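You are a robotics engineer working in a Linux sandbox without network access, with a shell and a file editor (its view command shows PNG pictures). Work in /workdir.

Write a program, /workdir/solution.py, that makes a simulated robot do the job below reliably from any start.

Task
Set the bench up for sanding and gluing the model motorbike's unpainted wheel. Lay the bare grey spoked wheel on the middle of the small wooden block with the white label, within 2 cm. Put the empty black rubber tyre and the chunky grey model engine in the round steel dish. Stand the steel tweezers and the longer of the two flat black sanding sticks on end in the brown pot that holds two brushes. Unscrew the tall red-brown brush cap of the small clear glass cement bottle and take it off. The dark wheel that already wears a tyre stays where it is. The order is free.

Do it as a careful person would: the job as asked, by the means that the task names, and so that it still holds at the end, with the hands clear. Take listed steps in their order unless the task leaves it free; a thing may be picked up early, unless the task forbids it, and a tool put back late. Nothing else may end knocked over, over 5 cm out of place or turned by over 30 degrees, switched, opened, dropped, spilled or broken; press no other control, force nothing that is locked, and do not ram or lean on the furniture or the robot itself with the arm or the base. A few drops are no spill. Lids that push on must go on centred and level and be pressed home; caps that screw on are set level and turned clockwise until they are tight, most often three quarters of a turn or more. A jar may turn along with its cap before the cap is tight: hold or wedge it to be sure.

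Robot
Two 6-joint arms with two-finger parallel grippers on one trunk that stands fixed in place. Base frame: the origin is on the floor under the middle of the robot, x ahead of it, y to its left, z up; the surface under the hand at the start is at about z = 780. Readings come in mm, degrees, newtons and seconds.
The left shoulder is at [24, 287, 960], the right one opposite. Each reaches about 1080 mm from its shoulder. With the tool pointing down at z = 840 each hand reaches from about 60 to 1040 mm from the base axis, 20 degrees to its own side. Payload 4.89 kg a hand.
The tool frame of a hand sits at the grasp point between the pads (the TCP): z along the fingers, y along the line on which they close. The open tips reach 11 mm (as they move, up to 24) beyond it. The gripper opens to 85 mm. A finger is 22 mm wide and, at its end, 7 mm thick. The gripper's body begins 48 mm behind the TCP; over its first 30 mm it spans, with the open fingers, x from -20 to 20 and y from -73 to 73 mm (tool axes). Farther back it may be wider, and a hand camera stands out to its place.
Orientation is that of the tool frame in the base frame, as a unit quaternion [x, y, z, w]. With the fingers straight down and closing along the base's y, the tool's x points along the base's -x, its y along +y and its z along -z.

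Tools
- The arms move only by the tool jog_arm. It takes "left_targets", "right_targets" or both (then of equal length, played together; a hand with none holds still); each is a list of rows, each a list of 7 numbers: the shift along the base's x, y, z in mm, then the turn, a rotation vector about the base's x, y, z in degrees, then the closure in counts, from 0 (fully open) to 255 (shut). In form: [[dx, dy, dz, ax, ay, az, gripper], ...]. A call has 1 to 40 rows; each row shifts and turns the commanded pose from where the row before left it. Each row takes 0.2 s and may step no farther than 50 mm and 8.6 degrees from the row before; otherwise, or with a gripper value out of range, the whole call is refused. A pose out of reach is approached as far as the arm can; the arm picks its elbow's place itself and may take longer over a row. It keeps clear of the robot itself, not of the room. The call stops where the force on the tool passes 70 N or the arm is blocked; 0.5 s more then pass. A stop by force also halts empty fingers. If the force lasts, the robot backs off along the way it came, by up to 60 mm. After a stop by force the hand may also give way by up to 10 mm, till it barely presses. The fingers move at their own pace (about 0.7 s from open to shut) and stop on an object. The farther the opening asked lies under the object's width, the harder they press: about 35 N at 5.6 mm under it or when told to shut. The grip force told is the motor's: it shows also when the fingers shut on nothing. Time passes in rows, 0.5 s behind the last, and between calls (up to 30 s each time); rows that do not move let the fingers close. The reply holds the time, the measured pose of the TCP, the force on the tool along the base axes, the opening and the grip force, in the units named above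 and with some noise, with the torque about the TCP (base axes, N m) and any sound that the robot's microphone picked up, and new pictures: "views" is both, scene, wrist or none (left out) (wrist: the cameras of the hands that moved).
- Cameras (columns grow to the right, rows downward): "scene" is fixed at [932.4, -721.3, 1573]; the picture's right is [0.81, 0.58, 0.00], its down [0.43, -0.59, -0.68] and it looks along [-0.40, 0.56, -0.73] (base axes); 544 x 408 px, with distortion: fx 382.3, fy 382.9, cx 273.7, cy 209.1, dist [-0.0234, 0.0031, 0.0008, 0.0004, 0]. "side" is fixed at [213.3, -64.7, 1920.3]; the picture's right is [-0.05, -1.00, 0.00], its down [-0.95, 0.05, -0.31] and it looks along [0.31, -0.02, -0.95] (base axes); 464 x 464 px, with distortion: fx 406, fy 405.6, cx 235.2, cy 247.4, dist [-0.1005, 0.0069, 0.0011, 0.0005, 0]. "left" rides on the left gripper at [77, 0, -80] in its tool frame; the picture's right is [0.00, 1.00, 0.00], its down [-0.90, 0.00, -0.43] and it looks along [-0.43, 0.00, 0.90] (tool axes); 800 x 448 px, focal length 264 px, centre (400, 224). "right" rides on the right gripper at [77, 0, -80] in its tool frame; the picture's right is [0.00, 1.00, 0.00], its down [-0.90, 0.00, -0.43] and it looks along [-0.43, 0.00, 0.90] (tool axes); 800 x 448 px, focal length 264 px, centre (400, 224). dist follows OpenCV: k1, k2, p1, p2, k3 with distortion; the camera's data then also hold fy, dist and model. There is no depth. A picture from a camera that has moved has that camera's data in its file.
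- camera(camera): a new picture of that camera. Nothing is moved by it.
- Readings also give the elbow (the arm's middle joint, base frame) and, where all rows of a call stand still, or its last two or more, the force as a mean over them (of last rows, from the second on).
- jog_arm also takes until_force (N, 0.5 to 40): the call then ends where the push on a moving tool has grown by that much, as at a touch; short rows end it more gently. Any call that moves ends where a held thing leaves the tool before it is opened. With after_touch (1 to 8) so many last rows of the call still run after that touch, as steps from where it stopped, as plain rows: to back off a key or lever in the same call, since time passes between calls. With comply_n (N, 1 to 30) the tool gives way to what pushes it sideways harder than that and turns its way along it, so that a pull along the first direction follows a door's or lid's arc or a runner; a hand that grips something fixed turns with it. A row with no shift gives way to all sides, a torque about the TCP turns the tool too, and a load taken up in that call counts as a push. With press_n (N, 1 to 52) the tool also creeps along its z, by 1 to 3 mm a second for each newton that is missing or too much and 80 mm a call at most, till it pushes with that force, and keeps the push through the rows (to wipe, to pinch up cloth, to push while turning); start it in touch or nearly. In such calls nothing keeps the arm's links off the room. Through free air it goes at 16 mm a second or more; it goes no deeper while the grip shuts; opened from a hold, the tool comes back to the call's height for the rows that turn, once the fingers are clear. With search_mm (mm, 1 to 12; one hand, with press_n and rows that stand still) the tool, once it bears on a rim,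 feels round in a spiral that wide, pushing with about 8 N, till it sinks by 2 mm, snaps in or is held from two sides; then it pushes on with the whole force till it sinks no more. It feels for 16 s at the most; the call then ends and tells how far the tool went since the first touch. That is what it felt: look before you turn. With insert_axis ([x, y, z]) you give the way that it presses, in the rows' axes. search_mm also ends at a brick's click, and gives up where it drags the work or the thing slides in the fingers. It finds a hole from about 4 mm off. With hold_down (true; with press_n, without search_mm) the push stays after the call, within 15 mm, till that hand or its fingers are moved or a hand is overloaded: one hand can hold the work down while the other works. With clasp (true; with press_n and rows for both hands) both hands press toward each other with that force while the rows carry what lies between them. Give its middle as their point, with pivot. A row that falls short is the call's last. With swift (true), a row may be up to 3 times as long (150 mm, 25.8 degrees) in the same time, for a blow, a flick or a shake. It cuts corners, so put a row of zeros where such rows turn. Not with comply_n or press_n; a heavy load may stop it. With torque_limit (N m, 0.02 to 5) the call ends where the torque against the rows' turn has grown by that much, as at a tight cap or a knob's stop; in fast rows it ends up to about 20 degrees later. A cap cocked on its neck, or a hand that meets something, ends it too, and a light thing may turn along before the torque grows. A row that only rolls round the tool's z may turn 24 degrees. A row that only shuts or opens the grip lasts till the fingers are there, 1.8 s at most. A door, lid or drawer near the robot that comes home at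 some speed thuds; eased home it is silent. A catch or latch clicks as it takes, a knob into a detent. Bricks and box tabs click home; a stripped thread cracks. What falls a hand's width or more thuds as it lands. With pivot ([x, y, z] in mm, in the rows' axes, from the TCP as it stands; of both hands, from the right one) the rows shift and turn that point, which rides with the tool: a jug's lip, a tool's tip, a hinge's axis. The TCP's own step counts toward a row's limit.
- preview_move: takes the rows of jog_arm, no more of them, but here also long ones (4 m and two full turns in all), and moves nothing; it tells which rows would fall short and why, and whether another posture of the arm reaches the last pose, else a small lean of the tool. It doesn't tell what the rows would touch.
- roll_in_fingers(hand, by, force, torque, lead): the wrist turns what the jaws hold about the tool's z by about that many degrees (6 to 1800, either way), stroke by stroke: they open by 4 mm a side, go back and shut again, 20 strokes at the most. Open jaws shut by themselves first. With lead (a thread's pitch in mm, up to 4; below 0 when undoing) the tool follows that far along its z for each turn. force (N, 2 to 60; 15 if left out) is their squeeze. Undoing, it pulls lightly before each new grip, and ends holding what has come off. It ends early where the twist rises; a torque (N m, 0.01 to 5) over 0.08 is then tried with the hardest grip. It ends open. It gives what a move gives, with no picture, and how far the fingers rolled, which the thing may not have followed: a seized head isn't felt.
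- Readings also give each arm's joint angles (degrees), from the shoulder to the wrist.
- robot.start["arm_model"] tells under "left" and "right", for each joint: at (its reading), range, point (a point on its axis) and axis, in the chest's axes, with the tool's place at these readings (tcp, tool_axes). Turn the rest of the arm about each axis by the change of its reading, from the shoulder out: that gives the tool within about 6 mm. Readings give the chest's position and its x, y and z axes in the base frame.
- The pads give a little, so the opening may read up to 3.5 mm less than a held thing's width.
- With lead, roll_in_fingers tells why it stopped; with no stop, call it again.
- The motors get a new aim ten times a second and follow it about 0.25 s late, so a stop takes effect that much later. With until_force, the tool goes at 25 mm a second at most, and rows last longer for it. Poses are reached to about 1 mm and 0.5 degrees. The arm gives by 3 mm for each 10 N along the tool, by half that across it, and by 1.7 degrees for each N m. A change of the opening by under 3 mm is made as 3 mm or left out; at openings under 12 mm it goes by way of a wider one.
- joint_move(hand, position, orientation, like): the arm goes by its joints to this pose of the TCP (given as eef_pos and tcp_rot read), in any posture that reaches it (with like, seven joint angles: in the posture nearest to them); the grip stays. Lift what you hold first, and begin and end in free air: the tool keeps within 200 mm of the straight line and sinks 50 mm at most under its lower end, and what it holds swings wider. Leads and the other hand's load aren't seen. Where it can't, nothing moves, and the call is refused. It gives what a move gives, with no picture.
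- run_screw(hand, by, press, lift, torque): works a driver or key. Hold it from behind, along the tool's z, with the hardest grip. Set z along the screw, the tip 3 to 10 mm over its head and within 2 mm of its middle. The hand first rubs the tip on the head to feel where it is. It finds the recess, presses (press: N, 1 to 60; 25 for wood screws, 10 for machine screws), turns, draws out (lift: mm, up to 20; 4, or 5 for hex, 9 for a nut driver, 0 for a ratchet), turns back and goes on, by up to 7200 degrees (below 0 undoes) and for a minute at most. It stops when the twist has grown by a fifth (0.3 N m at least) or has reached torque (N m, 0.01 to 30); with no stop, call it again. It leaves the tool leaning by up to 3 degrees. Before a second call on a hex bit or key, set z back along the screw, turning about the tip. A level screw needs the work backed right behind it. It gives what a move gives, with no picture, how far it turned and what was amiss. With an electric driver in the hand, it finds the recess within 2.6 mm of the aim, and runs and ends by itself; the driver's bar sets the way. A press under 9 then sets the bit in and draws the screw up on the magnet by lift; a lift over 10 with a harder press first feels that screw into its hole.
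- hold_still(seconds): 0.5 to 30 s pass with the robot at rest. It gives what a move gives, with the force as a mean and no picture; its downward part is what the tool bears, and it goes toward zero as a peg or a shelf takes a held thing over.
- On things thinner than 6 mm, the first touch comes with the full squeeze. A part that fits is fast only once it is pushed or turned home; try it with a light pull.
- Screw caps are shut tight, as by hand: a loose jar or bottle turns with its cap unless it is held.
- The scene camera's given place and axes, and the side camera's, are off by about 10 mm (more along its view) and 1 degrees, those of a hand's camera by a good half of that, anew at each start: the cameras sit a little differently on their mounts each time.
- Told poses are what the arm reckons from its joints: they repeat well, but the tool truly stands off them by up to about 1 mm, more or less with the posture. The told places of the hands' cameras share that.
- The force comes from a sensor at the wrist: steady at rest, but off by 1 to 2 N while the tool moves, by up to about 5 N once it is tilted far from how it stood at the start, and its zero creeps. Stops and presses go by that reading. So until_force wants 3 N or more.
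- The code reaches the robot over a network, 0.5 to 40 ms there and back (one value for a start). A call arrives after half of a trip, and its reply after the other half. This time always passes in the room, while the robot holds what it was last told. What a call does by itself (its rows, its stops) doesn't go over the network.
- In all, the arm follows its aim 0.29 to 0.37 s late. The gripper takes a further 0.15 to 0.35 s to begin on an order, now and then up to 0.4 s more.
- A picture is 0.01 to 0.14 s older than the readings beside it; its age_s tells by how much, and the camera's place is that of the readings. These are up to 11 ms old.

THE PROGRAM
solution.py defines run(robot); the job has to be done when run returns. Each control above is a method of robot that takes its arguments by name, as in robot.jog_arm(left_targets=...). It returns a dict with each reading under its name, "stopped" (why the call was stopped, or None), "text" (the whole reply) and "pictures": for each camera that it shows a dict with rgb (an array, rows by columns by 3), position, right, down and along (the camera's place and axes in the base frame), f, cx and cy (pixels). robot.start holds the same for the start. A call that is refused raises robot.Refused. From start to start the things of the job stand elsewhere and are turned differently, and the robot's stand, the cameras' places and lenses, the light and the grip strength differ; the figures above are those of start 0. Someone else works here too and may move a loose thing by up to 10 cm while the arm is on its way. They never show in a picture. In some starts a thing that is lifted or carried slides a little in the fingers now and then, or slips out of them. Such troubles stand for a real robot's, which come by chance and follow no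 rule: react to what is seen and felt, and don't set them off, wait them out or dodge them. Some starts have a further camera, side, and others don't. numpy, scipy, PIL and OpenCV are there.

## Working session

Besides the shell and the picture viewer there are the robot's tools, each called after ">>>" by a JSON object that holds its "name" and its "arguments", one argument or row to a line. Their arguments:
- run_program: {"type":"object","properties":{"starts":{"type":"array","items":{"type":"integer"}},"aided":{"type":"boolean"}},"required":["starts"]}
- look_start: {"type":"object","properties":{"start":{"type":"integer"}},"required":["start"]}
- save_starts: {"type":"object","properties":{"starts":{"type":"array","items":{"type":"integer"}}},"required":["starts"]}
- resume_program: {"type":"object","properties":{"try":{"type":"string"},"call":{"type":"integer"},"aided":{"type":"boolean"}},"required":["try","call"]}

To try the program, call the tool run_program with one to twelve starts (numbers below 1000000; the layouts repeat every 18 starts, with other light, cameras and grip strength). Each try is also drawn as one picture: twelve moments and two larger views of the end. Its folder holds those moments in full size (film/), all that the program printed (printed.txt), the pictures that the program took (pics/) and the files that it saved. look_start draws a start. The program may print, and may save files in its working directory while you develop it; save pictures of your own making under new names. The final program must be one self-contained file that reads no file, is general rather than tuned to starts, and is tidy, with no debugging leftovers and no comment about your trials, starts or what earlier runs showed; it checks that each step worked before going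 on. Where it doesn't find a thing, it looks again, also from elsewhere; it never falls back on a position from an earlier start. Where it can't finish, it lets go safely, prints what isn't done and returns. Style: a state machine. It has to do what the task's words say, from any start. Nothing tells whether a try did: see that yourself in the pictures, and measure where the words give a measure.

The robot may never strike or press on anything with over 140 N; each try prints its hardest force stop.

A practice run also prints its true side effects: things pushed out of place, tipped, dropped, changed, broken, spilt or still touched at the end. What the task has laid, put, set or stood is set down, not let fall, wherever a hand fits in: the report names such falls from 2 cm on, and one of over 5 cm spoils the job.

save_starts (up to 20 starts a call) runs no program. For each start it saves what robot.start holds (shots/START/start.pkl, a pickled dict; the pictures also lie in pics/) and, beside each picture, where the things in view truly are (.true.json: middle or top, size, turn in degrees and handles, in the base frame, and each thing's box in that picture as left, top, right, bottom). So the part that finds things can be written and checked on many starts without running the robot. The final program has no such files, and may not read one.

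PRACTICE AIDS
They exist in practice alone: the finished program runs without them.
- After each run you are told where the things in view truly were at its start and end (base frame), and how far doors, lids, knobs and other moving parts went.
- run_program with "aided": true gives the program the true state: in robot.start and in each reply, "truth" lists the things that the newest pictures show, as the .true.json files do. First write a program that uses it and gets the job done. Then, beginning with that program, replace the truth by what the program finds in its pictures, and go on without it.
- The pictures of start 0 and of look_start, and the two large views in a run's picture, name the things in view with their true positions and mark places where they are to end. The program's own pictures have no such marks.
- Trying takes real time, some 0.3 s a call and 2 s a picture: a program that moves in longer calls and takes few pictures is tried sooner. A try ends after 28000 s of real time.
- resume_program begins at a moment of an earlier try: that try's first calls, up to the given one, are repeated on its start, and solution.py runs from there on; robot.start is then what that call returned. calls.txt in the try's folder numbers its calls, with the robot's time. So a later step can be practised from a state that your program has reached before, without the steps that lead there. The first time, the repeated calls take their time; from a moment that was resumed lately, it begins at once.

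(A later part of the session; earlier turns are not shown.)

```bash
cd /workdir && cat runs/020_start103/log.txt | cut -c1-260
```

```text
[0 t0 r0] survey:
      lamp [ 836.7  618.1 1163.9] true [840.0, 618.0, 1173.0] mounts {'left': array([ 0.2,  0.3, -0.2, -2.6,  3.9, -1.2]), 'right': array([-0.3,  0.1,  0. ,  0.7,  8.6, -2.2])}
      wheel: [874. 202.]0.54 [935. 108.]0.28 [774. 212.]0.23 [925. 153.]0.21 err [3.  2.4] turn 0
      tyre: [889. 324.]0.64 [934. 156.]0.29 [704. -71.]0.25 [826. 411.]0.23 err [2.6 2. ] turn 0
      engine: [790. 222.]0.44 [925. 103.]0.33 [874. 312.]0.24 [916. 150.]0.23 err [1.5 1.9] turn -1
      tweezers: [748. 108.]0.67 [789. 390.]0.54 [ 837. -176.]0.46 [568. 361.]0.44 err [1.2 0.1] turn -0
      sanding stick: [492. 406.]0.54 [901. -99.]0.47 [ 902. -118.]0.29 [ 748. -100.]0.21 err [-409.6  506.1] turn 84
      cement bottle: [ 896. -283.]0.37 [910.   9.]0.31 [927. -45.]0.29 [926. -56.]0.22 err [ -33.4 -295. ] turn 0
      wooden block: [545. 428.]0.57 [581. 332.]0.28 [529. 421.]0.25 [ 978. -191.]0.17 err [0.1 0.6] turn 1
      steel dish: [401. 127.]0.61 [774. 314.]0.13 [ 373. -141.]0.13 [623. 306.]0.11 err [ 1.6 -0.4] turn 0
      brush pot: [ 376. -153.]0.52 [ 240. -156.]0.13 [354. -85.]0.12 [526. 389.]0.10 err [-0.5  0.8] turn 3
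[55 t69 r152] start:wheel
      look wooden block at [545.1 427.6]: [546. 427.]0.78c
      located wooden block [545.8 427.2 780.5] 20 s 0.78 err [0.8 0.2] turn 0
      look wheel at [874.  202.4]: [872. 200.]0.55c
      located wheel [872.  199.8 783.5] 0 s 0.55 err [ 1.  -0.2] turn 0
      grasp left [872.  199.8 805.1 -15.    0. ]
[81 t114 r213] approach:wheel
[87 t120 r221] take:wheel
      feel 10.7 at [872.8 199.2 800.4 -14.8   0.2]
      squeeze 55.9 18.4
      ~93 grey spoked wheel [871. 200. 791.] -> [871. 200. 805.] yaw -82.0->-82.0
[93 t129 r244] carry:wheel
      located wooden block [545.8 427.2 780.5] 20 s 0.78 err [0.8 0.2] turn 0
      seat [545.8 427.2 818.1  -0.    0. ] off [0. 0. 0.] m 11.1
      ~95 grey spoked wheel [871. 200. 805.] -> [576. 427. 821.] yaw -82.0->-65.0
      ~98 grey spoked wheel [576. 427. 822.] -> [545. 428. 822.] yaw -65.0->-64.0
[98 t136 r259] line_up:wheel
[98 t136 r259] set_down:wheel
      ~99 grey spoked wheel [545. 428. 822.] -> [546. 429. 806.] yaw -64.0->-63.0
      ! call 99: stopped in row 5 (left hand): the held thing left the tool; the commanded pose is now the measured one
set_down: the left hand was stopped: stopped in row 5 (left hand): the held thing left the tool; the commanded pose is now the measured one
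[99 t138 r262] recover:wheel
      ~100 grey spoked wheel [546. 429. 806.] -> [546. 427. 803.] yaw -63.0->-63.0
[101 t140 r265] start:wheel
[101 t140 r265] check_place:wheel
      look wooden block at [545.8 427.2]: [676. 427.]0.50 [546. 557.]0.50 [416. 427.]0.50 [546. 297.]0.50 [546. 427.]0.78c
      located wooden block [545.5 426.9 781.1] 21 s 0.78 err [ 0.5 -0.1] turn 1
      in_place wheel True [ 1.  0. 16.]0.78
[113 t146 r281] start:engine
      look steel dish at [400.6 126.6]: [400. 127.]0.65c
      located steel dish [399.6 127.1 781.4] 0 s 0.65 err [0.6 0.1] turn 0
      look engine at [790.4 222.2]: [925. 103.]0.33 [790. 222.]0.56c
      located engine [789.5 221.6 783.5] 28 s 0.56 err [0.6 1.3] turn 2
      grasp left [789.5 221.6 815.3  27.5   0. ]
[137 t165 r317] approach:engine
[143 t172 r325] take:engine
      feel 10.5 at [789.3 222.  805.6  27.4   0. ]
      squeeze 26.3 19.5
      ~150 grey model engine [783. 216. 796.] -> [783. 216. 811.] yaw 27.0->27.0
[150 t184 r348] carry:engine
      located steel dish [399.6 127.1 781.4] 0 s 0.65 err [0.6 0.1] turn 0
      seat [411.8 136.2 827.2 -30.    0. ] off [ 7.  12.1  0. ] m 10.2
      ~152 grey model engine [783. 216. 811.] -> [417. 115. 843.] yaw 27.0->-30.0
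      ~155 grey model engine [417. 115. 843.] -> [403. 139. 841.] yaw -30.0->-30.0
[155 t190 r359] line_up:engine
[155 t190 r359] set_down:engine
      ~156 grey model engine [403. 139. 841.] -> [404. 139. 807.] yaw -30.0->-30.0
      feel 9.1 at [412.  136.3 827.3 -29.8   0.2]
[158 t196 r367] check_place:engine
      look steel dish at [399.6 127.1]: [530. 127.]0.40 [400. 257.]0.40 [270. 127.]0.40 [400.  -3.]0.40 [400. 128.]0.64c
      located steel dish [400.5 127.6 781.4] 0 s 0.64 err [1.5 0.6] turn 0
      in_place engine True [11. 10. 15.]0.71
[170 t203 r384] start:tyre
      located steel dish [400.5 127.6 781.4] 0 s 0.64 err [1.5 0.6] turn 0
      look tyre at [888.6 324. ]: [887. 322.]0.80c
      located tyre [886.6 322.4 783.5] 0 s 0.80 err [0.6 0.4] turn 0
      grasp left [866.7 305.7 809.  -50.    0. ]
[182 t214 r402] approach:tyre
[188 t221 r410] take:tyre
      feel 9.9 at [865.9 305.4 807.3 -49.9  -0.3]
      squeeze 8.1 18.2
      ~194 black rubber tyre [885. 321. 792.] -> [885. 322. 807.] yaw None->None
[194 t229 r441] carry:tyre
      located steel dish [400.5 127.6 781.4] 0 s 0.64 err [1.5 0.6] turn 0
      seat [387.3 104.7 820.9 -30.    0. ] off [-0.3 -0.4  0. ] m 10.7
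      ~196 black rubber tyre [885. 322. 807.] -> [438. 133. 850.] yaw None->None
      ~199 black rubber tyre [438. 133. 850.] -> [399. 126. 853.] yaw None->None
[199 t236 r466] line_up:tyre
[199 t236 r466] set_down:tyre
      ~200 black rubber tyre [399. 126. 853.] -> [395. 122. 815.] yaw None->None
      feel 10.7 at [385.9 104.  822.5 -30.    0.1]
      ~201 black rubber tyre [395. 122. 815.] -> [398. 124. 814.] yaw None->None
      ~201 grey model engine [405. 140. 807.] -> [413. 139. 807.] yaw -31.0->-39.0
      ~202 black rubber tyre [398. 124. 814.] -> [395. 123. 821.] yaw None->None
      ~203 black rubber tyre [395. 123. 821.] -> [398. 128. 821.] yaw None->None
      ~203 grey model engine [413. 139. 807.] -> [412. 135. 807.] yaw -39.0->-40.0
      ~203 steel parts dish [399. 126. 801.] -> [398. 122. 801.] yaw -51.0->-52.0
      ~204 black rubber tyre [398. 128. 821.] -> [399. 129. 860.] yaw None->None
[204 t245 r503] check_place:tyre
      ~206 black rubber tyre [399. 129. 860.] -> [402. 159. 915.] yaw None->None
      ~209 black rubber tyre [402. 159. 916.] -> [485. 180. 916.] yaw None->None
      ~212 black rubber tyre [485. 180. 916.] -> [477.  94. 916.] yaw None->None
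      ~215 black rubber tyre [477.  94. 916.] -> [394.  73. 916.] yaw None->None
      look steel dish at [400.5 127.6]: [530. 128.]0.40 [400. 258.]0.40 [270. 128.]0.40 [400.  -2.]0.40 [398. 123.]0.55c
      located steel dish [398.  122.7 782. ] 0 s 0.55 err [0.  0.7] turn 0
      in_place tyre True [22. 10. 11.]0.21
[216 t252 r533] start:tweezers
      ~218 black rubber tyre [394.  73. 916.] -> [ 379. -126.  950.] yaw None->None
      ~221 black rubber tyre [ 379. -125.  950.] -> [ 464. -135.  950.] yaw None->None
      ~224 black rubber tyre [ 466. -133.  948.] -> [ 427. -213.  950.] yaw None->None
      ~227 black rubber tyre [ 428. -211.  949.] -> [ 344. -201.  949.] yaw None->None
      look brush pot at [ 376.5 -153.2]: [ 377. -155.]0.44c
      located brush pot [ 377.5 -154.5  779.6] -167 s 0.44 err [ 0.5 -0.5] turn -0
      ~230 black rubber tyre [ 342. -202.  950.] -> [411. -91. 787.] yaw None->None
      look tweezers at [748. 108.]: [789. 390.]0.54 [ 837. -176.]0.46 [568. 361.]0.44 [748. 108.]0.68c
      located tweezers [748.4 108.  783.5] 116 s 0.68 err [1.6 0.1] turn -1
      grasp left [767.3  68.7 810.8 -64.3 -30. ]
[240 t270 r583] approach:tweezers
[246 t276 r590] take:tweezers
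      feel 10.1 at [768.2  69.6 810.1 -64.4 -30. ]
      squeeze 3.7 39.6
      ~252 steel tweezers [745. 107. 788.] -> [745. 107. 803.] yaw 116.0->116.0
[252 t285 r611] carry:tweezers
      located brush pot [ 377.5 -154.5  779.6] -167 s 0.44 err [ 0.5 -0.5] turn -0
      seat [ 365.3 -101.3  882.5  -77.1   64.4] off [-4.9 21.4  9. ] m 10.7
      ~254 steel tweezers [745. 107. 803.] -> [ 383. -190.  922.] yaw 116.0->103.0
      ~257 steel tweezers [ 383. -190.  922.] -> [ 368. -129.  929.] yaw 103.0->-94.0
[257 t293 r628] line_up:tweezers
[257 t293 r628] set_down:tweezers
      ~258 steel tweezers [ 368. -129.  929.] -> [ 368. -129.  842.] yaw -94.0->-91.0
      feel 11.8 at [ 365.7 -101.5  885.2  -77.1   64.2]
[260 t302 r644] check_place:tweezers
      look brush pot at [ 377.5 -154.5]: [ 507. -155.]0.35 [377. -25.]0.35 [ 247. -155.]0.35 [ 377. -285.]0.35 [ 377. -153.]0.51c
      located brush pot [ 377.3 -152.6  782. ] -169 s 0.51 err [0.3 1.4] turn -2
      in_place tweezers True [-55. -84.   2.]0.20
[272 t310 r660] start:sanding stick
      located brush pot [ 377.3 -152.6  782. ] -169 s 0.51 err [0.3 1.4] turn -2
      look sanding stick at [492.4 406.1]: [901. -99.]0.47 [ 902. -118.]0.29 [492. 406.]0.38c
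      look sanding stick at [901.1 -99.1]: [492. 406.]0.38c [900. -99.]0.58c [ 824. -165.]0.29
      located sanding stick [900.4 -99.2 783.2] -154 s 0.58 err [-1.6  0.8] turn -0
      grasp left [ 850.9 -123.3  809.5 -154.1  -40. ]
[298 t335 r698] approach:sanding stick
[306 t350 r713] take:sanding stick
      feel 9.7 at [ 852.5 -122.5  807.7 -153.9  -39.8]
      squeeze 21.5 18.0
      ~312 broad sanding stick [902. -99. 785.] -> [902. -99. 801.] yaw -155.0->-155.0
[312 t358 r724] carry:sanding stick
      located brush pot [ 377.3 -152.6  782. ] -169 s 0.51 err [0.3 1.4] turn -2
      seat [ 379.5 -164.   915.5  -78.8   43.5] off [  4.3 -21.6   9. ] m 9.6
      ~314 broad sanding stick [902. -99. 801.] -> [ 387. -193.  948.] yaw -155.0->-79.0
      ~317 broad sanding stick [ 387. -193.  948.] -> [ 385. -183.  943.] yaw -79.0->-85.0
[317 t366 r735] line_up:sanding stick
      droop 2.5
      seat [ 379.6 -164.4  916.4  -78.8   41. ] off [  4.3 -21.6   9. ] m 9.6
      droop 3.0
[321 t367 r739] set_down:sanding stick
      ~322 broad sanding stick [ 385. -182.  943.] -> [ 385. -182.  855.] yaw -82.0->-79.0
      feel 8.2 at [ 381.4 -164.5  915.4  -78.8   41.3]
[324 t376 r755] check_place:sanding stick
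      look brush pot at [ 377.3 -152.6]: [ 507. -153.]0.35 [377. -23.]0.35 [ 247. -153.]0.35 [ 377. -283.]0.35 [ 377. -153.]0.43c
      located brush pot [ 377.3 -152.9  782. ] -171 s 0.43 err [0.3 1.1] turn -4
      in_place sanding stick True [-58.  81.  -4.]0.18
[336 t383 r772] start:cap
      look cement bottle at [ 895.6 -283. ]: [910.   9.]0.31
      look cement bottle at [910.   9.]: [928.  13.]0.66c
      located cement bottle [928.1  13.1 783.2] 0 s 0.66 err [-0.9  1.1] turn 0
[362 t419 r825] hold_bottle:cap
      feel None at [ 925.8    0.   807.4 -100.   -60. ]
      holder right -100 turner -60
[370 t431 r841] reach_cap:cap
      feel None at [928.1  24.5 850.4 -90.   35. ]
[374 t440 r865] turn_cap:cap
[378 t448 r888] turn_cap:cap
[382 t456 r909] turn_cap:cap
[386 t464 r928] turn_cap:cap
[390 t472 r948] turn_cap:cap
[394 t480 r966] turn_cap:cap
[398 t488 r985] turn_cap:cap
[400 t492 r1001] lift_cap:cap
      pull -2.1
      ~402 brown brush cap [928.  12. 821.] -> [928.  12. 827.] yaw -34.0->-34.0
      pull -2.1
      ~404 brown brush cap [928.  12. 827.] -> [928.  12. 875.] yaw -34.0->-34.0
      feel None at [918.3  18.8 904.9 -30.   35. ]
[404 t499 r1026] release_bottle:cap
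[408 t508 r1045] lay_cap:cap
      ~410 brown brush cap [928.  13. 875.] -> [849.  27. 816.] yaw -34.0->-11.0
      ~411 brown brush cap [849.  27. 816.] -> [849.  27. 797.] yaw -11.0->-11.0
      feel 12.7 at [855.   60.4 810.6  80.2 -55.4]
      ~412 brown brush cap [849.  27. 797.] -> [850.  30. 800.] yaw -11.0->-63.0
[413 t522 r1071] check_cap:cap
[425 t535 r1093] review:
      look wooden block at [545.5 426.9]: [676. 427.]0.50 [546. 557.]0.50 [416. 427.]0.50 [546. 297.]0.50 [546. 427.]0.78c
      located wooden block [546.  427.4 780.5] 20 s 0.78 err [1.  0.4] turn 0
      in_place wheel True [ 0. -0. 17.]0.77
      look steel dish at [398.  122.7]: [528. 123.]0.40 [398. 253.]0.40 [268. 123.]0.40 [398.  -7.]0.40 [398. 123.]0.66c
      located steel dish [398.1 122.7 782. ] 0 s 0.66 err [0.1 0.7] turn 0
      in_place engine True [22.  9. 13.]0.67
      in_place tyre True [17. 10. 40.]0.23
      look brush pot at [ 377.3 -152.9]: [ 507. -153.]0.35 [377. -23.]0.35 [ 247. -153.]0.35 [ 377. -283.]0.35 [ 378. -153.]0.44c
      located brush pot [ 377.5 -152.7  781.4] -172 s 0.44 err [0.5 1.3] turn -5
      in_place tweezers True [-57. -87.   3.]0.22
      in_place sanding stick True [-58.  78.  -3.]0.18
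[461 t566 r1150] finish:
The job is done.
end calls 463 t 576 real 1160 rss 565
```

```bash
cd /workdir && ls runs; cat dev/v_tag.py; cat tools/logs.py; ls runs/020_start103 runs/020_start103/film; cat runs/020_start103/printed.txt | head -50
```

```text
002_start0
003_start3
004_start1
004_start13
004_start3
005_start0
006_start0
007_start3
008_start3
009_start1
009_start3
010_start3
011_start0
011_start16
011_start2
011_start4
011_start5
011_start7
012_start0
013_start0
014_start0
015_start0
016_start1
016_start6
017_start100
017_start101
017_start102
017_start103
017_start104
017_start105
017_start106
017_start107
018_start103
018_start106
018_start107
019_start101
019_start103
019_start106
019_start107
020_start101
020_start103
020_start106
import sys; sys.path.insert(0,'tools')
from logs import *
run,lo,hi=sys.argv[1],int(sys.argv[2]),int(sys.argv[3]); k=float(sys.argv[4]) if len(sys.argv)>4 else .5; ims=[]
for d in views(run,lambda d:lo<=d['call']<=hi,False):
    im=cv2.resize(d['v'].rgb,None,fx=k,fy=k,interpolation=cv2.INTER_AREA); cv2.putText(im,f"{d['call']} {d['tag']}",(2,12),0,.45,(255,0,0),1); ims.append(im)
show('a',tile(ims,int(1600//(800*k))),0.7)
import sys; sys.path.insert(0,'/workdir/tools')
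from data import *
def views(run,pred=lambda d:True,full=True):
    L=[d for d in pickle.load(open(f'/workdir/runs/{run}/log.pkl','rb')) if pred(d)]
    for d in L:
        v=View.__new__(View); v.__dict__.update(d['view']); v.rgb=d.pop('rgb').astype(np.float32); d['v']=v
        if full: v.mask_robot(13); v.tone=tones(v.rgb); v.ink=ink(v.rgb); v.grain=grain(v.tone); v.edges=edge_field(v.tone)
    return L
def tile(ims,cols):
    h=max(i.shape[0] for i in ims); w=max(i.shape[1] for i in ims); rows=-(-len(ims)//cols); o=np.zeros((rows*h,cols*w,3),np.float32)
    for k,i in enumerate(ims): o[k//cols*h:k//cols*h+i.shape[0],k%cols*w:k%cols*w+i.shape[1]]=i if i.ndim==3 else i[...,None]
    return o
def dot(im,u,c=(255,0,0),r=2):
    for p in np.reshape(u,(-1,2)): cv2.circle(im,(int(round(p[0])),int(round(p[1]))),r,c,-1)
runs/020_start103:
calls.txt
film
film.png
log.pkl
log.txt
pics
printed.txt
replies.txt
solution.py

runs/020_start103/film:
00_0s.png
01_33s.png
02_58s.png
03_106s.png
04_135s.png
05_170s.png
06_201s.png
07_249s.png
08_316s.png
09_394s.png
10_489s.png
11_576s.png
      ! call 99: stopped in row 5 (left hand): the held thing left the tool; the commanded pose is now the measured one
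set_down: the left hand was stopped: stopped in row 5 (left hand): the held thing left the tool; the commanded pose is now the measured one
The job is done.
end calls 463 t 576 real 1160 rss 565
```

```bash
cd /workdir && for r in 002_start0 005_start0 007_start3 011_start0 012_start0; do echo $r; grep -n -i "tyre" runs/$r/solution.py | head -8 | cut -c1-200; done; ls old dev tools; cat dev/t_check.py; cat runs/020_start101/log.txt | sed -n '/start:tweezers/,/start:sanding/p' | cut -c1-220
```

```text
002_start0
55:    for n in ('grey spoked wheel', 'grey model engine', 'steel tweezers', 'black rubber tyre', 'steel parts dish'):
005_start0
501:    top(L, 'black rubber tyre', c('black rubber tyre'), 0, 62, 11, MAT, dish + [12, 0], 790, 0)
503:    rig.travel(L, np.array([*(dish + [40, 0]), 900, 0, 0])); tell('dish', L, 'grey model engine', 'black rubber tyre', cam='left')
007_start3
496:    name = 'black rubber tyre'; arm = L
511:    rig.grip(arm, 36); rig.move(arm, [raised(p, 30), raised(p, 90)], 20); tell('put', arm, name, 'black rubber tyre', 'steel parts dish', cam=arm.name)
011_start0
510:    for arm, names in ((rig.right, ('broad sanding stick', 'glass cement bottle', 'brush pot', 'steel tweezers', 'grey model engine')), (rig.left, ('grey spoked wheel', 'black rubber tyre', 'woode
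012_start0
dev:
base.py
collect.py
e1.py
e10.py
e11.py
e2.py
e3.py
e4.py
e5.py
e6.py
e7.py
e8.py
e9.py
m3.npy
old_25_find.py
t_acc.py
t_arm.py
t_cal.py
t_cal2.py
t_cal3.py
t_cal4.py
t_check.py
t_d2.py
t_d3.py
t_d4.py
t_d5.py
t_d6.py
t_dbg.py
t_end.py
t_find.py
t_held.py
t_lamp.py
t_lamp2.py
t_plan.py
t_plan2.py
t_prev.py
t_ring.py
t_slide.py
t_slide2.py
t_sw2.py
t_sw3.py
t_sw4.py
t_sw5.py
t_sweep.py
t_tyre.py
v_after.py
v_clut.py
v_eng.py
v_held.py
v_lamp.py
v_obj.py
v_obj2.py
v_pot.py
v_sur.py
v_tag.py
v_track.py
v_tyre.py
v_wheel.py
vis0.py
wrap.py

old:
src_a

tools:
data.py
logs.py
sub.py
truth.py
import sys,os; os.environ['OMP_NUM_THREADS']=os.environ['OPENBLAS_NUM_THREADS']='1'; sys.path.insert(0,'tools')
from logs import *
import multiprocessing as mp
cv2.setNumThreads(1)
np.set_printoptions(suppress=True,precision=1,linewidth=200)
def one(run):
    out=[]
    for c in (Wheel(),Engine(),Tyre(),Tweezers(),Stick()):
        L=views(run,lambda d:d['tag']=='check_place:'+c.shape.name)[-4:]
        if not L: continue
        T=L[-1]['truth']; B=Bench(None); B.handled.add(c.shape); t0=time.time()
        for g in LEDGES:
            t=T.get(NAMES[g.name]); B.spots[g]=Spot(np.array([*t['centre'][:2],780.]),t['yaw'])
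        g=B.spots[c.goal]; B.scan=Scan([d['v'] for d in L],Grid.around(g.at,161.5,1.5))
        f=B.sightings(B.scan,c.shape)
        out.append(f"{run[4:]} {c.shape.name:14} {c.in_place(f,g)} "+' '.join(f"{(l.at-g.at).round()}{l.score:.2f}" for l in f[:3])+f' {time.time()-t0:.0f}s')
    return out
with mp.Pool(2) as p: res=sum(p.map(one,sys.argv[1:],1),[])
for l in sorted(res,key=lambda l:l.split()[1]): print(l)
[220 t273 r540] start:tweezers
      look brush pot at [ 399.7 -376.2]: [ 400. -374.]0.53c
      located brush pot [ 400.3 -374.2  779.9] -47 s 0.53 err [1.3 0.8] turn 4
      look tweezers at [663.2  62.8]: [640. 290.]0.45 [792. 306.]0.42 [ 709. -140.]0.41 [664.  60.]0.68c
      located tweezers [663.7  60.3 782.6] 75 s 0.68 err [ 0.8 -5.1] turn 0
      grasp left [ 652.4   18.3  809.9 -105.   -30. ]
[246 t298 r573] approach:tweezers
[254 t311 r586] take:tweezers
      feel 11.1 at [ 652.7   19.1  810.3 -104.9  -29.7]
      squeeze 2.9 36.6
      ~260 steel tweezers [661.  66. 788.] -> [661.  66. 802.] yaw 75.0->75.0
[260 t320 r609] carry:tweezers
      located brush pot [ 400.3 -374.2  779.9] -47 s 0.53 err [1.3 0.8] turn 4
      seat [ 388.9 -377.8  887.5 -111.9   52.4] off [-16.1 -15.    9. ] m 6.0
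      ~262 steel tweezers [661.  66. 802.] -> [610. -28. 788.] yaw 75.0->73.0
      ! call 262: stopped in row 10 (left hand): the held thing left the tool; the commanded pose is now the measured one
      ! call 262: ['heard: thud']
carry: the left hand was stopped: stopped in row 10 (left hand): the held thing left the tool; the commanded pose is now the measured one
[262 t323 r615] recover:tweezers
[264 t325 r619] start:tweezers
      located brush pot [ 400.3 -374.2  779.9] -47 s 0.53 err [1.3 0.8] turn 4
      look tweezers at [571.9 -95.5]: [702. -96.]0.50 [572.  34.]0.50 [442. -96.]0.50 [ 572. -226.]0.50 [612. -29.]0.62 [611. -30.]0.58
      look tweezers at [611.7 -29.1]: [702. -96.]0.50 [442. -96.]0.50 [ 572. -226.]0.50 [613. -29.]0.63c [612. -28.]0.56c
      located tweezers [612.6 -29.  778.6] 72 s 0.63 err [ 0.7 -0.4] turn -1
      grasp left [ 599.5  -70.5  805.9 -107.5  -30. ]
[288 t341 r650] approach:tweezers
[294 t348 r659] take:tweezers
      feel 14.3 at [ 600.8  -70.9  809.5 -107.5  -30. ]
      squeeze 3.5 37.0
      ~300 steel tweezers [610. -28. 788.] -> [610. -28. 802.] yaw 71.0->71.0
[300 t357 r674] carry:tweezers
      located brush pot [ 400.3 -374.2  779.9] -47 s 0.53 err [1.3 0.8] turn 4
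      seat [ 388.9 -377.8  887.5 -111.9   52.4] off [-16.1 -15.    9. ] m 6.0
      ~302 steel tweezers [610. -28. 802.] -> [ 383. -406.  919.] yaw 71.0->66.0
      ~305 steel tweezers [ 383. -406.  919.] -> [ 378. -392.  932.] yaw 66.0->68.0
[305 t364 r689] line_up:tweezers
[305 t364 r689] set_down:tweezers
      ~306 steel tweezers [ 378. -392.  932.] -> [ 378. -392.  840.] yaw 68.0->67.0
      feel 7.0 at [ 387.4 -376.9  885.3 -112.1   52.6]
[308 t373 r705] check_place:tweezers
      look brush pot at [ 400.3 -374.2]: [ 530. -374.]0.35 [ 400. -244.]0.35 [ 270. -374.]0.35 [ 400. -504.]0.35 [ 400. -374.]0.50c [ 400. -374.]0.50c
      located brush pot [ 400.1 -374.2  780.5] -47 s 0.50 err [1.1 0.8] turn 4
      in_place tweezers True [ 146. -148.    3.]0.31
[322 t389 r728] start:sanding stick
```

View /workdir/runs/020_start106/film.png

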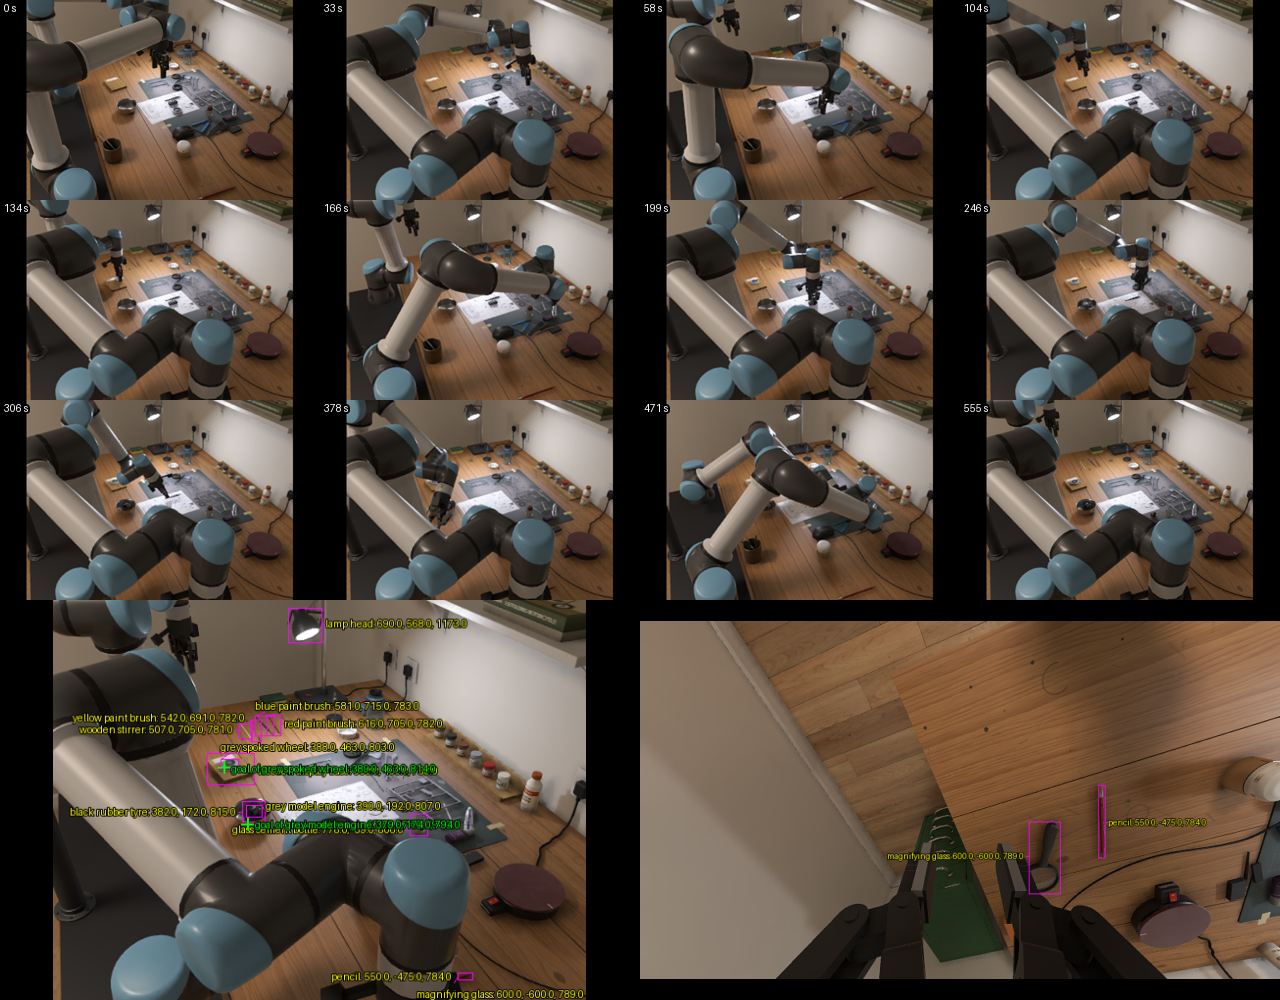

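```bash
cd /workdir && sed -n 470,510p runs/005_start0/solution.py | cut -c1-220; cat runs/005_start0/printed.txt | cut -c1-250 | head -70
```

```text
def pad_point(width, tilt, depth):
    x, z = np.meshgrid(np.linspace(-11, 11, 45), tip_reach(width) - np.linspace(0, 37, 75))
    height = -x * np.sin(np.radians(tilt)) - z * np.cos(np.radians(tilt))
    height -= height.min()
    low = height <= depth
    return np.array([x[low].mean(), 0.0, z[low].mean()]), height[low].mean()

def run(robot):
    rig = Rig(robot); L, R = rig.left, rig.right
    T = {t['name']: t for t in robot.start['truth']}
    def tell(tag, arm, *names, cam='side'):
        r = robot.camera(camera=cam); t = {t['name']: t for t in r['truth']}
        print(tag, arm.pose.round(1), 'open', rig.reading(arm, 'opening'), 'F', rig.reading(arm, 'wrist_force'), [(n, [t[n].get(k) for k in ('centre', 'yaw', 'tilt', 'foot_top_z')]) for n in names if n in t])
        return t
    H = np.full((BENCH_GRID.rows, BENCH_GRID.cols), MAT)
    P = BENCH_GRID.points(); bot = np.array(T['glass cement bottle']['centre'][:2])
    for xy, r, z in ((T['brush pot']['centre'][:2], 45, 910), (T['dish']['top'][:2], 55, 822), (bot + [-254, -197], 35, 830), (bot + [-199, -81], 50, 820), (bot, 21, 840)):
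        H[np.linalg.norm(P - xy, axis=-1) < r] = z
    rig.relief = Relief(H)
    rig.park(R)
    def top(arm, name, xy, yaw, width, depth, base, dest, dz, dyaw):
        pt, h = pad_point(width, 0, depth)
        g = pose_with([*xy, base + 2 + h], pt, yaw, 0)
        rig.travel(arm, raised(g, 50), opening=width + 16); print('feel', rig.feel(arm, g, 6))
        print(name, 'width', rig.grip(arm, width - 10), rig.reading(arm, 'grip_force'))
        rig.move(arm, [raised(g, 60)], 20); tell('lifted', arm, name, cam=arm.name)
        p = np.array([*dest, g[2] - base + dz, dyaw, 0]); rig.travel(arm, raised(p, 70), 30); tell('over', arm, name, cam=arm.name)
        rig.move(arm, [raised(p, 30)]); print('feel', rig.feel(arm, raised(p, -15), 4), 'surface', arm.pose[2] - g[2] + base)
        rig.grip(arm, rig.reading(arm, 'opening') + 8); rig.move(arm, [raised(p, 30), raised(p, 90)], 20); tell('put', arm, name, 'steel parts dish', cam=arm.name)
    c = lambda n: np.array(T[n]['centre'][:2]); dish = np.array(T['dish']['top'][:2])
    top(L, 'grey spoked wheel', c('grey spoked wheel'), 0, 56, 12, MAT, c('wooden display base'), 797.5, 0)
    top(L, 'black rubber tyre', c('black rubber tyre'), 0, 62, 11, MAT, dish + [12, 0], 790, 0)
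    top(L, 'grey model engine', c('grey model engine'), wrap(T['grey model engine']['yaw'], 180), 38, 22, MAT, dish - [13, 0], 795, -90)
    rig.travel(L, np.array([*(dish + [40, 0]), 900, 0, 0])); tell('dish', L, 'grey model engine', 'black rubber tyre', cam='left')
    rig.park(L)
    pot = c('brush pot'); br = np.mean([c('green paint brush'), c('white paint brush')], 0) - pot; lean = bearing(br)
    for name, length, width, depth, inset, side in (('steel tweezers', 105, 4, 6, 15, 1), ('broad sanding stick', 135, 22, 3.5, 20, -1)):
        arm = R; axis = T[name]['yaw'] + (180 if 'stick' in name else 0); base = T[name]['foot_top_z'][0] + (1 if 'tw' in name else 0)
        end = c(name) - heading(axis)[:2] * (length / 2 - inset)
        best = None
        for sigma, alpha, far in itertools.product((-1, 1), (30, 20, 40), (0, 1)):
feel None
grey spoked wheel width 55.9 29.2
lifted [750.   96.  864.6   0.    0. ] open 55.9 F [-0.3  0.2 -0.2] [('grey spoked wheel', [[750.0, 96.0, 851.0], -97.0, 0, [843.0, 858.0]])]
over [403.  269.  889.1   0.    0. ] open 55.9 F [-0.3  0.9 -0.6] [('grey spoked wheel', [[404.0, 269.0, 875.0], -97.0, 0, [868.0, 883.0]])]
feel 13.570746133767612 surface 796.0644812148187
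put [403.  269.  909.1   0.    0. ] open 64.8 F [-0.8  0.8 -0.4] [('grey spoked wheel', [[403.0, 269.0, 803.0], -97.0, 0, [796.0, 811.0]]), ('steel parts dish', [[504.0, 10.0, 801.0], -150.0, 0, [780.0, 822.0]])]
Traceback (most recent call last):
  File "solution.py", line 501, in run
    top(L, 'black rubber tyre', c('black rubber tyre'), 0, 62, 11, MAT, dish + [12, 0], 790, 0)
    ~~~^^^^^^^^^^^^^^^^^^^^^^^^^^^^^^^^^^^^^^^^^^^^^^^^^^^^^^^^^^^^^^^^^^^^^^^^^^^^^^^^^^^^^^^^
  File "solution.py", line 493, in top
    rig.travel(arm, raised(g, 50), opening=width + 16); print('feel', rig.feel(arm, g, 6))
    ~~~~~~~~~~^^^^^^^^^^^^^^^^^^^^^^^^^^^^^^^^^^^^^^^^
  File "solution.py", line 439, in travel
    raise Setback(f"no clear way for the {arm.name} hand")
<run_path>.Setback: no clear way for the left hand
```

```bash
cd /workdir && sed -n 490,515p runs/007_start3/solution.py | cut -c1-220; grep -i -n "tyre" runs/007_start3/printed.txt | cut -c1-300 | head -30; for r in runs/01[6-9]* runs/020*; do echo $r; grep -A14 "set_down.*tyre\|place.*tyre" $r/log.txt 2>/dev/null | grep "~.*\(tyre\|engine\|dish\)" | head -8 | cut -c1-120; done
```

```text
    P = BENCH_GRID.points(); bot = np.array(T['glass cement bottle']['centre'][:2])
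    for xy, r, z in ((T['brush pot']['centre'][:2], 45, 910), (T['dish']['top'][:2], 55, 822), (bot + [-254, -197], 35, 830), (bot + [-199, -81], 50, 820)):
        H[np.linalg.norm(P - xy, axis=-1) < r] = z
    rig.relief = Relief(H); rig.lamp = np.array([*(bot + [-89, 606]), 1173])
    rig.park(R)
    c = lambda n: np.array(T[n]['centre'][:2]); dish = np.array(T['dish']['top'][:2])
    name = 'black rubber tyre'; arm = L
    g = pose_with([*(c(name) + [-25, 0]), MAT + 1], [0, 0, tip_reach(10)], -90, 0)
    rig.travel(arm, raised(g, 50), opening=26); print('feel', rig.feel(arm, g, 5))
    print(name, 'width', rig.grip(arm, 3), rig.reading(arm, 'grip_force'))
    rig.move(arm, [raised(g, 60)], 20); tell('lifted', arm, name, cam=arm.name)
    p = np.array([*(dish + [-25 + 14, 0]), g[2] - MAT + 794, -90, 0]); rig.travel(arm, raised(p, 70), 30); tell('over', arm, name, cam=arm.name)
    rig.move(arm, [raised(p, 30)]); print('feel', rig.feel(arm, raised(p, -5), 4), 'surface', arm.pose[2] - g[2] + MAT)
    rig.grip(arm, 24); rig.move(arm, [raised(p, 30), raised(p, 90)], 20); tell('put', arm, name, 'steel parts dish', cam=arm.name)
    name = 'grey model engine'
    g = pose_with([*c(name), MAT + 10], [0, 0, tip_reach(30)], wrap(T[name]['yaw'], 180), 0)
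    rig.travel(arm, raised(g, 50), opening=55); print('feel', rig.feel(arm, g, 5))
    print(name, 'width', rig.grip(arm, 20), rig.reading(arm, 'grip_force'))
    rig.move(arm, [raised(g, 60)], 20); tell('lifted', arm, name, cam=arm.name)
    p = np.array([*(dish + [-19, 0]), g[2] - MAT + 794, -90, 0]); rig.travel(arm, raised(p, 70), 30)
    rig.move(arm, [raised(p, 35)]); print('feel', rig.feel(arm, raised(p, -3), 4), 'surface', arm.pose[2] - g[2] + MAT)
    rig.grip(arm, 36); rig.move(arm, [raised(p, 30), raised(p, 90)], 20); tell('put', arm, name, 'black rubber tyre', 'steel parts dish', cam=arm.name)
    rig.park(L)
    best = None
    for a in range(-130, -9, 10):
        for y in L.yaws(a + 180, bot):
2:black rubber tyre width 7.1 29.4
3:lifted [762.  172.  868.5 -90.    0. ] open 6.8 F [-0.6  0.1 -0.2] [('black rubber tyre', [[785.0, 171.0, 852.0], None, None, None])]
4:over [309.  -42.  889.5 -90.    0. ] open 6.8 F [-0.2  0.4  0.1] [('black rubber tyre', [[333.0, -42.0, 872.0], None, None, None])]
6:put [309.  -42.  909.5 -90.    0. ] open 24.0 F [-0.1 -0.1 -0.2] [('black rubber tyre', [[329.0, -43.0, 801.0], None, None, None]), ('steel parts dish', [[320.0, -42.0, 801.0], -100.0, 0, [780.0, 822.0]])]
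11:put [301.  -42.  917.6 -90.    0. ] open 36.0 F [-0.3  0.7 -0.3] [('grey model engine', [[294.0, -43.0, 813.0], 91.0, 52, [789.0, 837.0]]), ('black rubber tyre', [[335.0, -45.0, 801.0], None, None, None]), ('steel parts dish', [[322.0, -42.0, 801.0], -101.0, 0, [780.0, 822.0]])]
27:dict_keys(['grey spoked wheel', 'wooden display base', 'black rubber tyre', 'dish', 'grey model engine', 'steel tweezers', 'brush pot', 'broad sanding stick', 'glass cement bottle', 'brown brush cap', 'thick wire coil', 'blue sprue nippers', 'purple super glue bottle', 'nipper handle', 'curved bl
34:dict_keys(['grey spoked wheel', 'wooden display base', 'black rubber tyre', 'dish', 'grey model engine', 'steel tweezers', 'brush pot', 'broad sanding stick', 'glass cement bottle', 'brown brush cap', 'thick wire coil', 'blue sprue nippers', 'purple super glue bottle', 'nipper handle', 'white pla
runs/016_start1
runs/016_start6
runs/017_start100
runs/017_start101
      ~150 black rubber tyre [250.  92. 852.] -> [253.  91. 814.] yaw None->None
      ~151 black rubber tyre [253.  91. 814.] -> [250.  93. 814.] yaw None->None
      ~151 grey model engine [232.  99. 807.] -> [227. 101. 807.] yaw -105.0->-101.0
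      ~152 black rubber tyre [250.  93. 814.] -> [247.  93. 854.] yaw None->None
      ~153 black rubber tyre [247.  93. 854.] -> [249.  83. 814.] yaw None->None
      ~153 grey model engine [225. 100. 807.] -> [228. 103. 807.] yaw -97.0->-91.0
runs/017_start102
runs/017_start103
      ~146 black rubber tyre [400. 127. 853.] -> [397. 124. 814.] yaw None->None
      ~147 grey model engine [404. 140. 807.] -> [408. 140. 807.] yaw -32.0->-37.0
      ~148 black rubber tyre [399. 125. 814.] -> [401. 119. 815.] yaw None->None
runs/017_start104
runs/017_start105
      ~148 black rubber tyre [418.  45. 851.] -> [416.  48. 814.] yaw None->None
      ~149 black rubber tyre [416.  48. 814.] -> [419.  46. 814.] yaw None->None
      ~149 grey model engine [433.  36. 807.] -> [436.  33. 807.] yaw -130.0->-132.0
runs/017_start106
      ~147 black rubber tyre [381. 175. 856.] -> [379. 174. 814.] yaw None->None
      ~148 steel parts dish [384. 179. 801.] -> [382. 176. 801.] yaw 88.0->89.0
runs/017_start107
      ~150 black rubber tyre [ 383. -195.  854.] -> [ 382. -191.  814.] yaw None->None
      ~152 grey model engine [ 394. -209.  807.] -> [ 395. -212.  807.] yaw -150.0->-154.0
runs/018_start103
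runs/018_start106
runs/018_start107
runs/019_start101
      ~202 black rubber tyre [251.  92. 853.] -> [254.  91. 814.] yaw None->None
      ~203 black rubber tyre [254.  91. 814.] -> [251.  90. 815.] yaw None->None
      ~204 black rubber tyre [251.  90. 815.] -> [248.  89. 818.] yaw None->None
      ~205 black rubber tyre [248.  89. 818.] -> [245.  92. 819.] yaw None->None
      ~205 steel parts dish [250.  90. 801.] -> [253.  88. 801.] yaw 38.0->39.0
      ~206 black rubber tyre [245.  92. 819.] -> [250.  88. 815.] yaw None->None
runs/019_start103
runs/019_start106
      ~200 black rubber tyre [381. 177. 851.] -> [380. 173. 814.] yaw None->None
      ~201 grey model engine [393. 192. 807.] -> [391. 195. 808.] yaw 157.0->163.0
      ~201 steel parts dish [384. 179. 801.] -> [381. 178. 802.] yaw 88.0->91.0
      ~202 black rubber tyre [379. 173. 815.] -> [374. 176. 818.] yaw None->None
      ~203 black rubber tyre [374. 176. 818.] -> [371. 177. 816.] yaw None->None
      ~203 steel parts dish [381. 177. 801.] -> [379. 174. 801.] yaw 91.0->91.0
      ~204 black rubber tyre [371. 177. 816.] -> [370. 177. 856.] yaw None->None
      ~206 black rubber tyre [370. 177. 856.] -> [372. 209. 912.] yaw None->None
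runs/019_start107
      ~203 black rubber tyre [ 383. -194.  854.] -> [ 381. -192.  815.] yaw None->None
      ~204 grey model engine [ 393. -206.  807.] -> [ 392. -210.  807.] yaw -151.0->-155.0
      ~205 black rubber tyre [ 381. -195.  815.] -> [ 380. -198.  819.] yaw None->None
      ~206 black rubber tyre [ 380. -198.  819.] -> [ 382. -202.  819.] yaw None->None
      ~206 steel parts dish [ 384. -194.  801.] -> [ 381. -191.  801.] yaw -50.0->-50.0
      ~207 black rubber tyre [ 382. -202.  819.] -> [ 381. -200.  816.] yaw None->None
runs/020_start101
      ~204 black rubber tyre [250.  90. 852.] -> [254.  89. 814.] yaw None->None
      ~205 steel parts dish [247.  92. 801.] -> [250.  90. 801.] yaw 38.0->39.0
      ~207 black rubber tyre [255.  89. 814.] -> [258.  87. 814.] yaw None->None
      ~207 steel parts dish [250.  90. 801.] -> [253.  88. 801.] yaw 39.0->40.0
runs/020_start103
      ~200 black rubber tyre [399. 126. 853.] -> [395. 122. 815.] yaw None->None
      ~201 black rubber tyre [395. 122. 815.] -> [398. 124. 814.] yaw None->None
      ~201 grey model engine [405. 140. 807.] -> [413. 139. 807.] yaw -31.0->-39.0
      ~202 black rubber tyre [398. 124. 814.] -> [395. 123. 821.] yaw None->None
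      ~203 black rubber tyre [395. 123. 821.] -> [398. 128. 821.] yaw None->None
      ~203 grey model engine [413. 139. 807.] -> [412. 135. 807.] yaw -39.0->-40.0
      ~203 steel parts dish [399. 126. 801.] -> [398. 122. 801.] yaw -51.0->-52.0
      ~204 black rubber tyre [398. 128. 821.] -> [399. 129. 860.] yaw None->None
runs/020_start106
      ~215 black rubber tyre [382. 177. 852.] -> [381. 174. 815.] yaw None->None
      ~217 black rubber tyre [381. 176. 814.] -> [381. 179. 818.] yaw None->None
      ~218 black rubber tyre [381. 179. 818.] -> [382. 173. 815.] yaw None->None
      ~218 steel parts dish [382. 178. 801.] -> [379. 174. 801.] yaw 89.0->90.0
```

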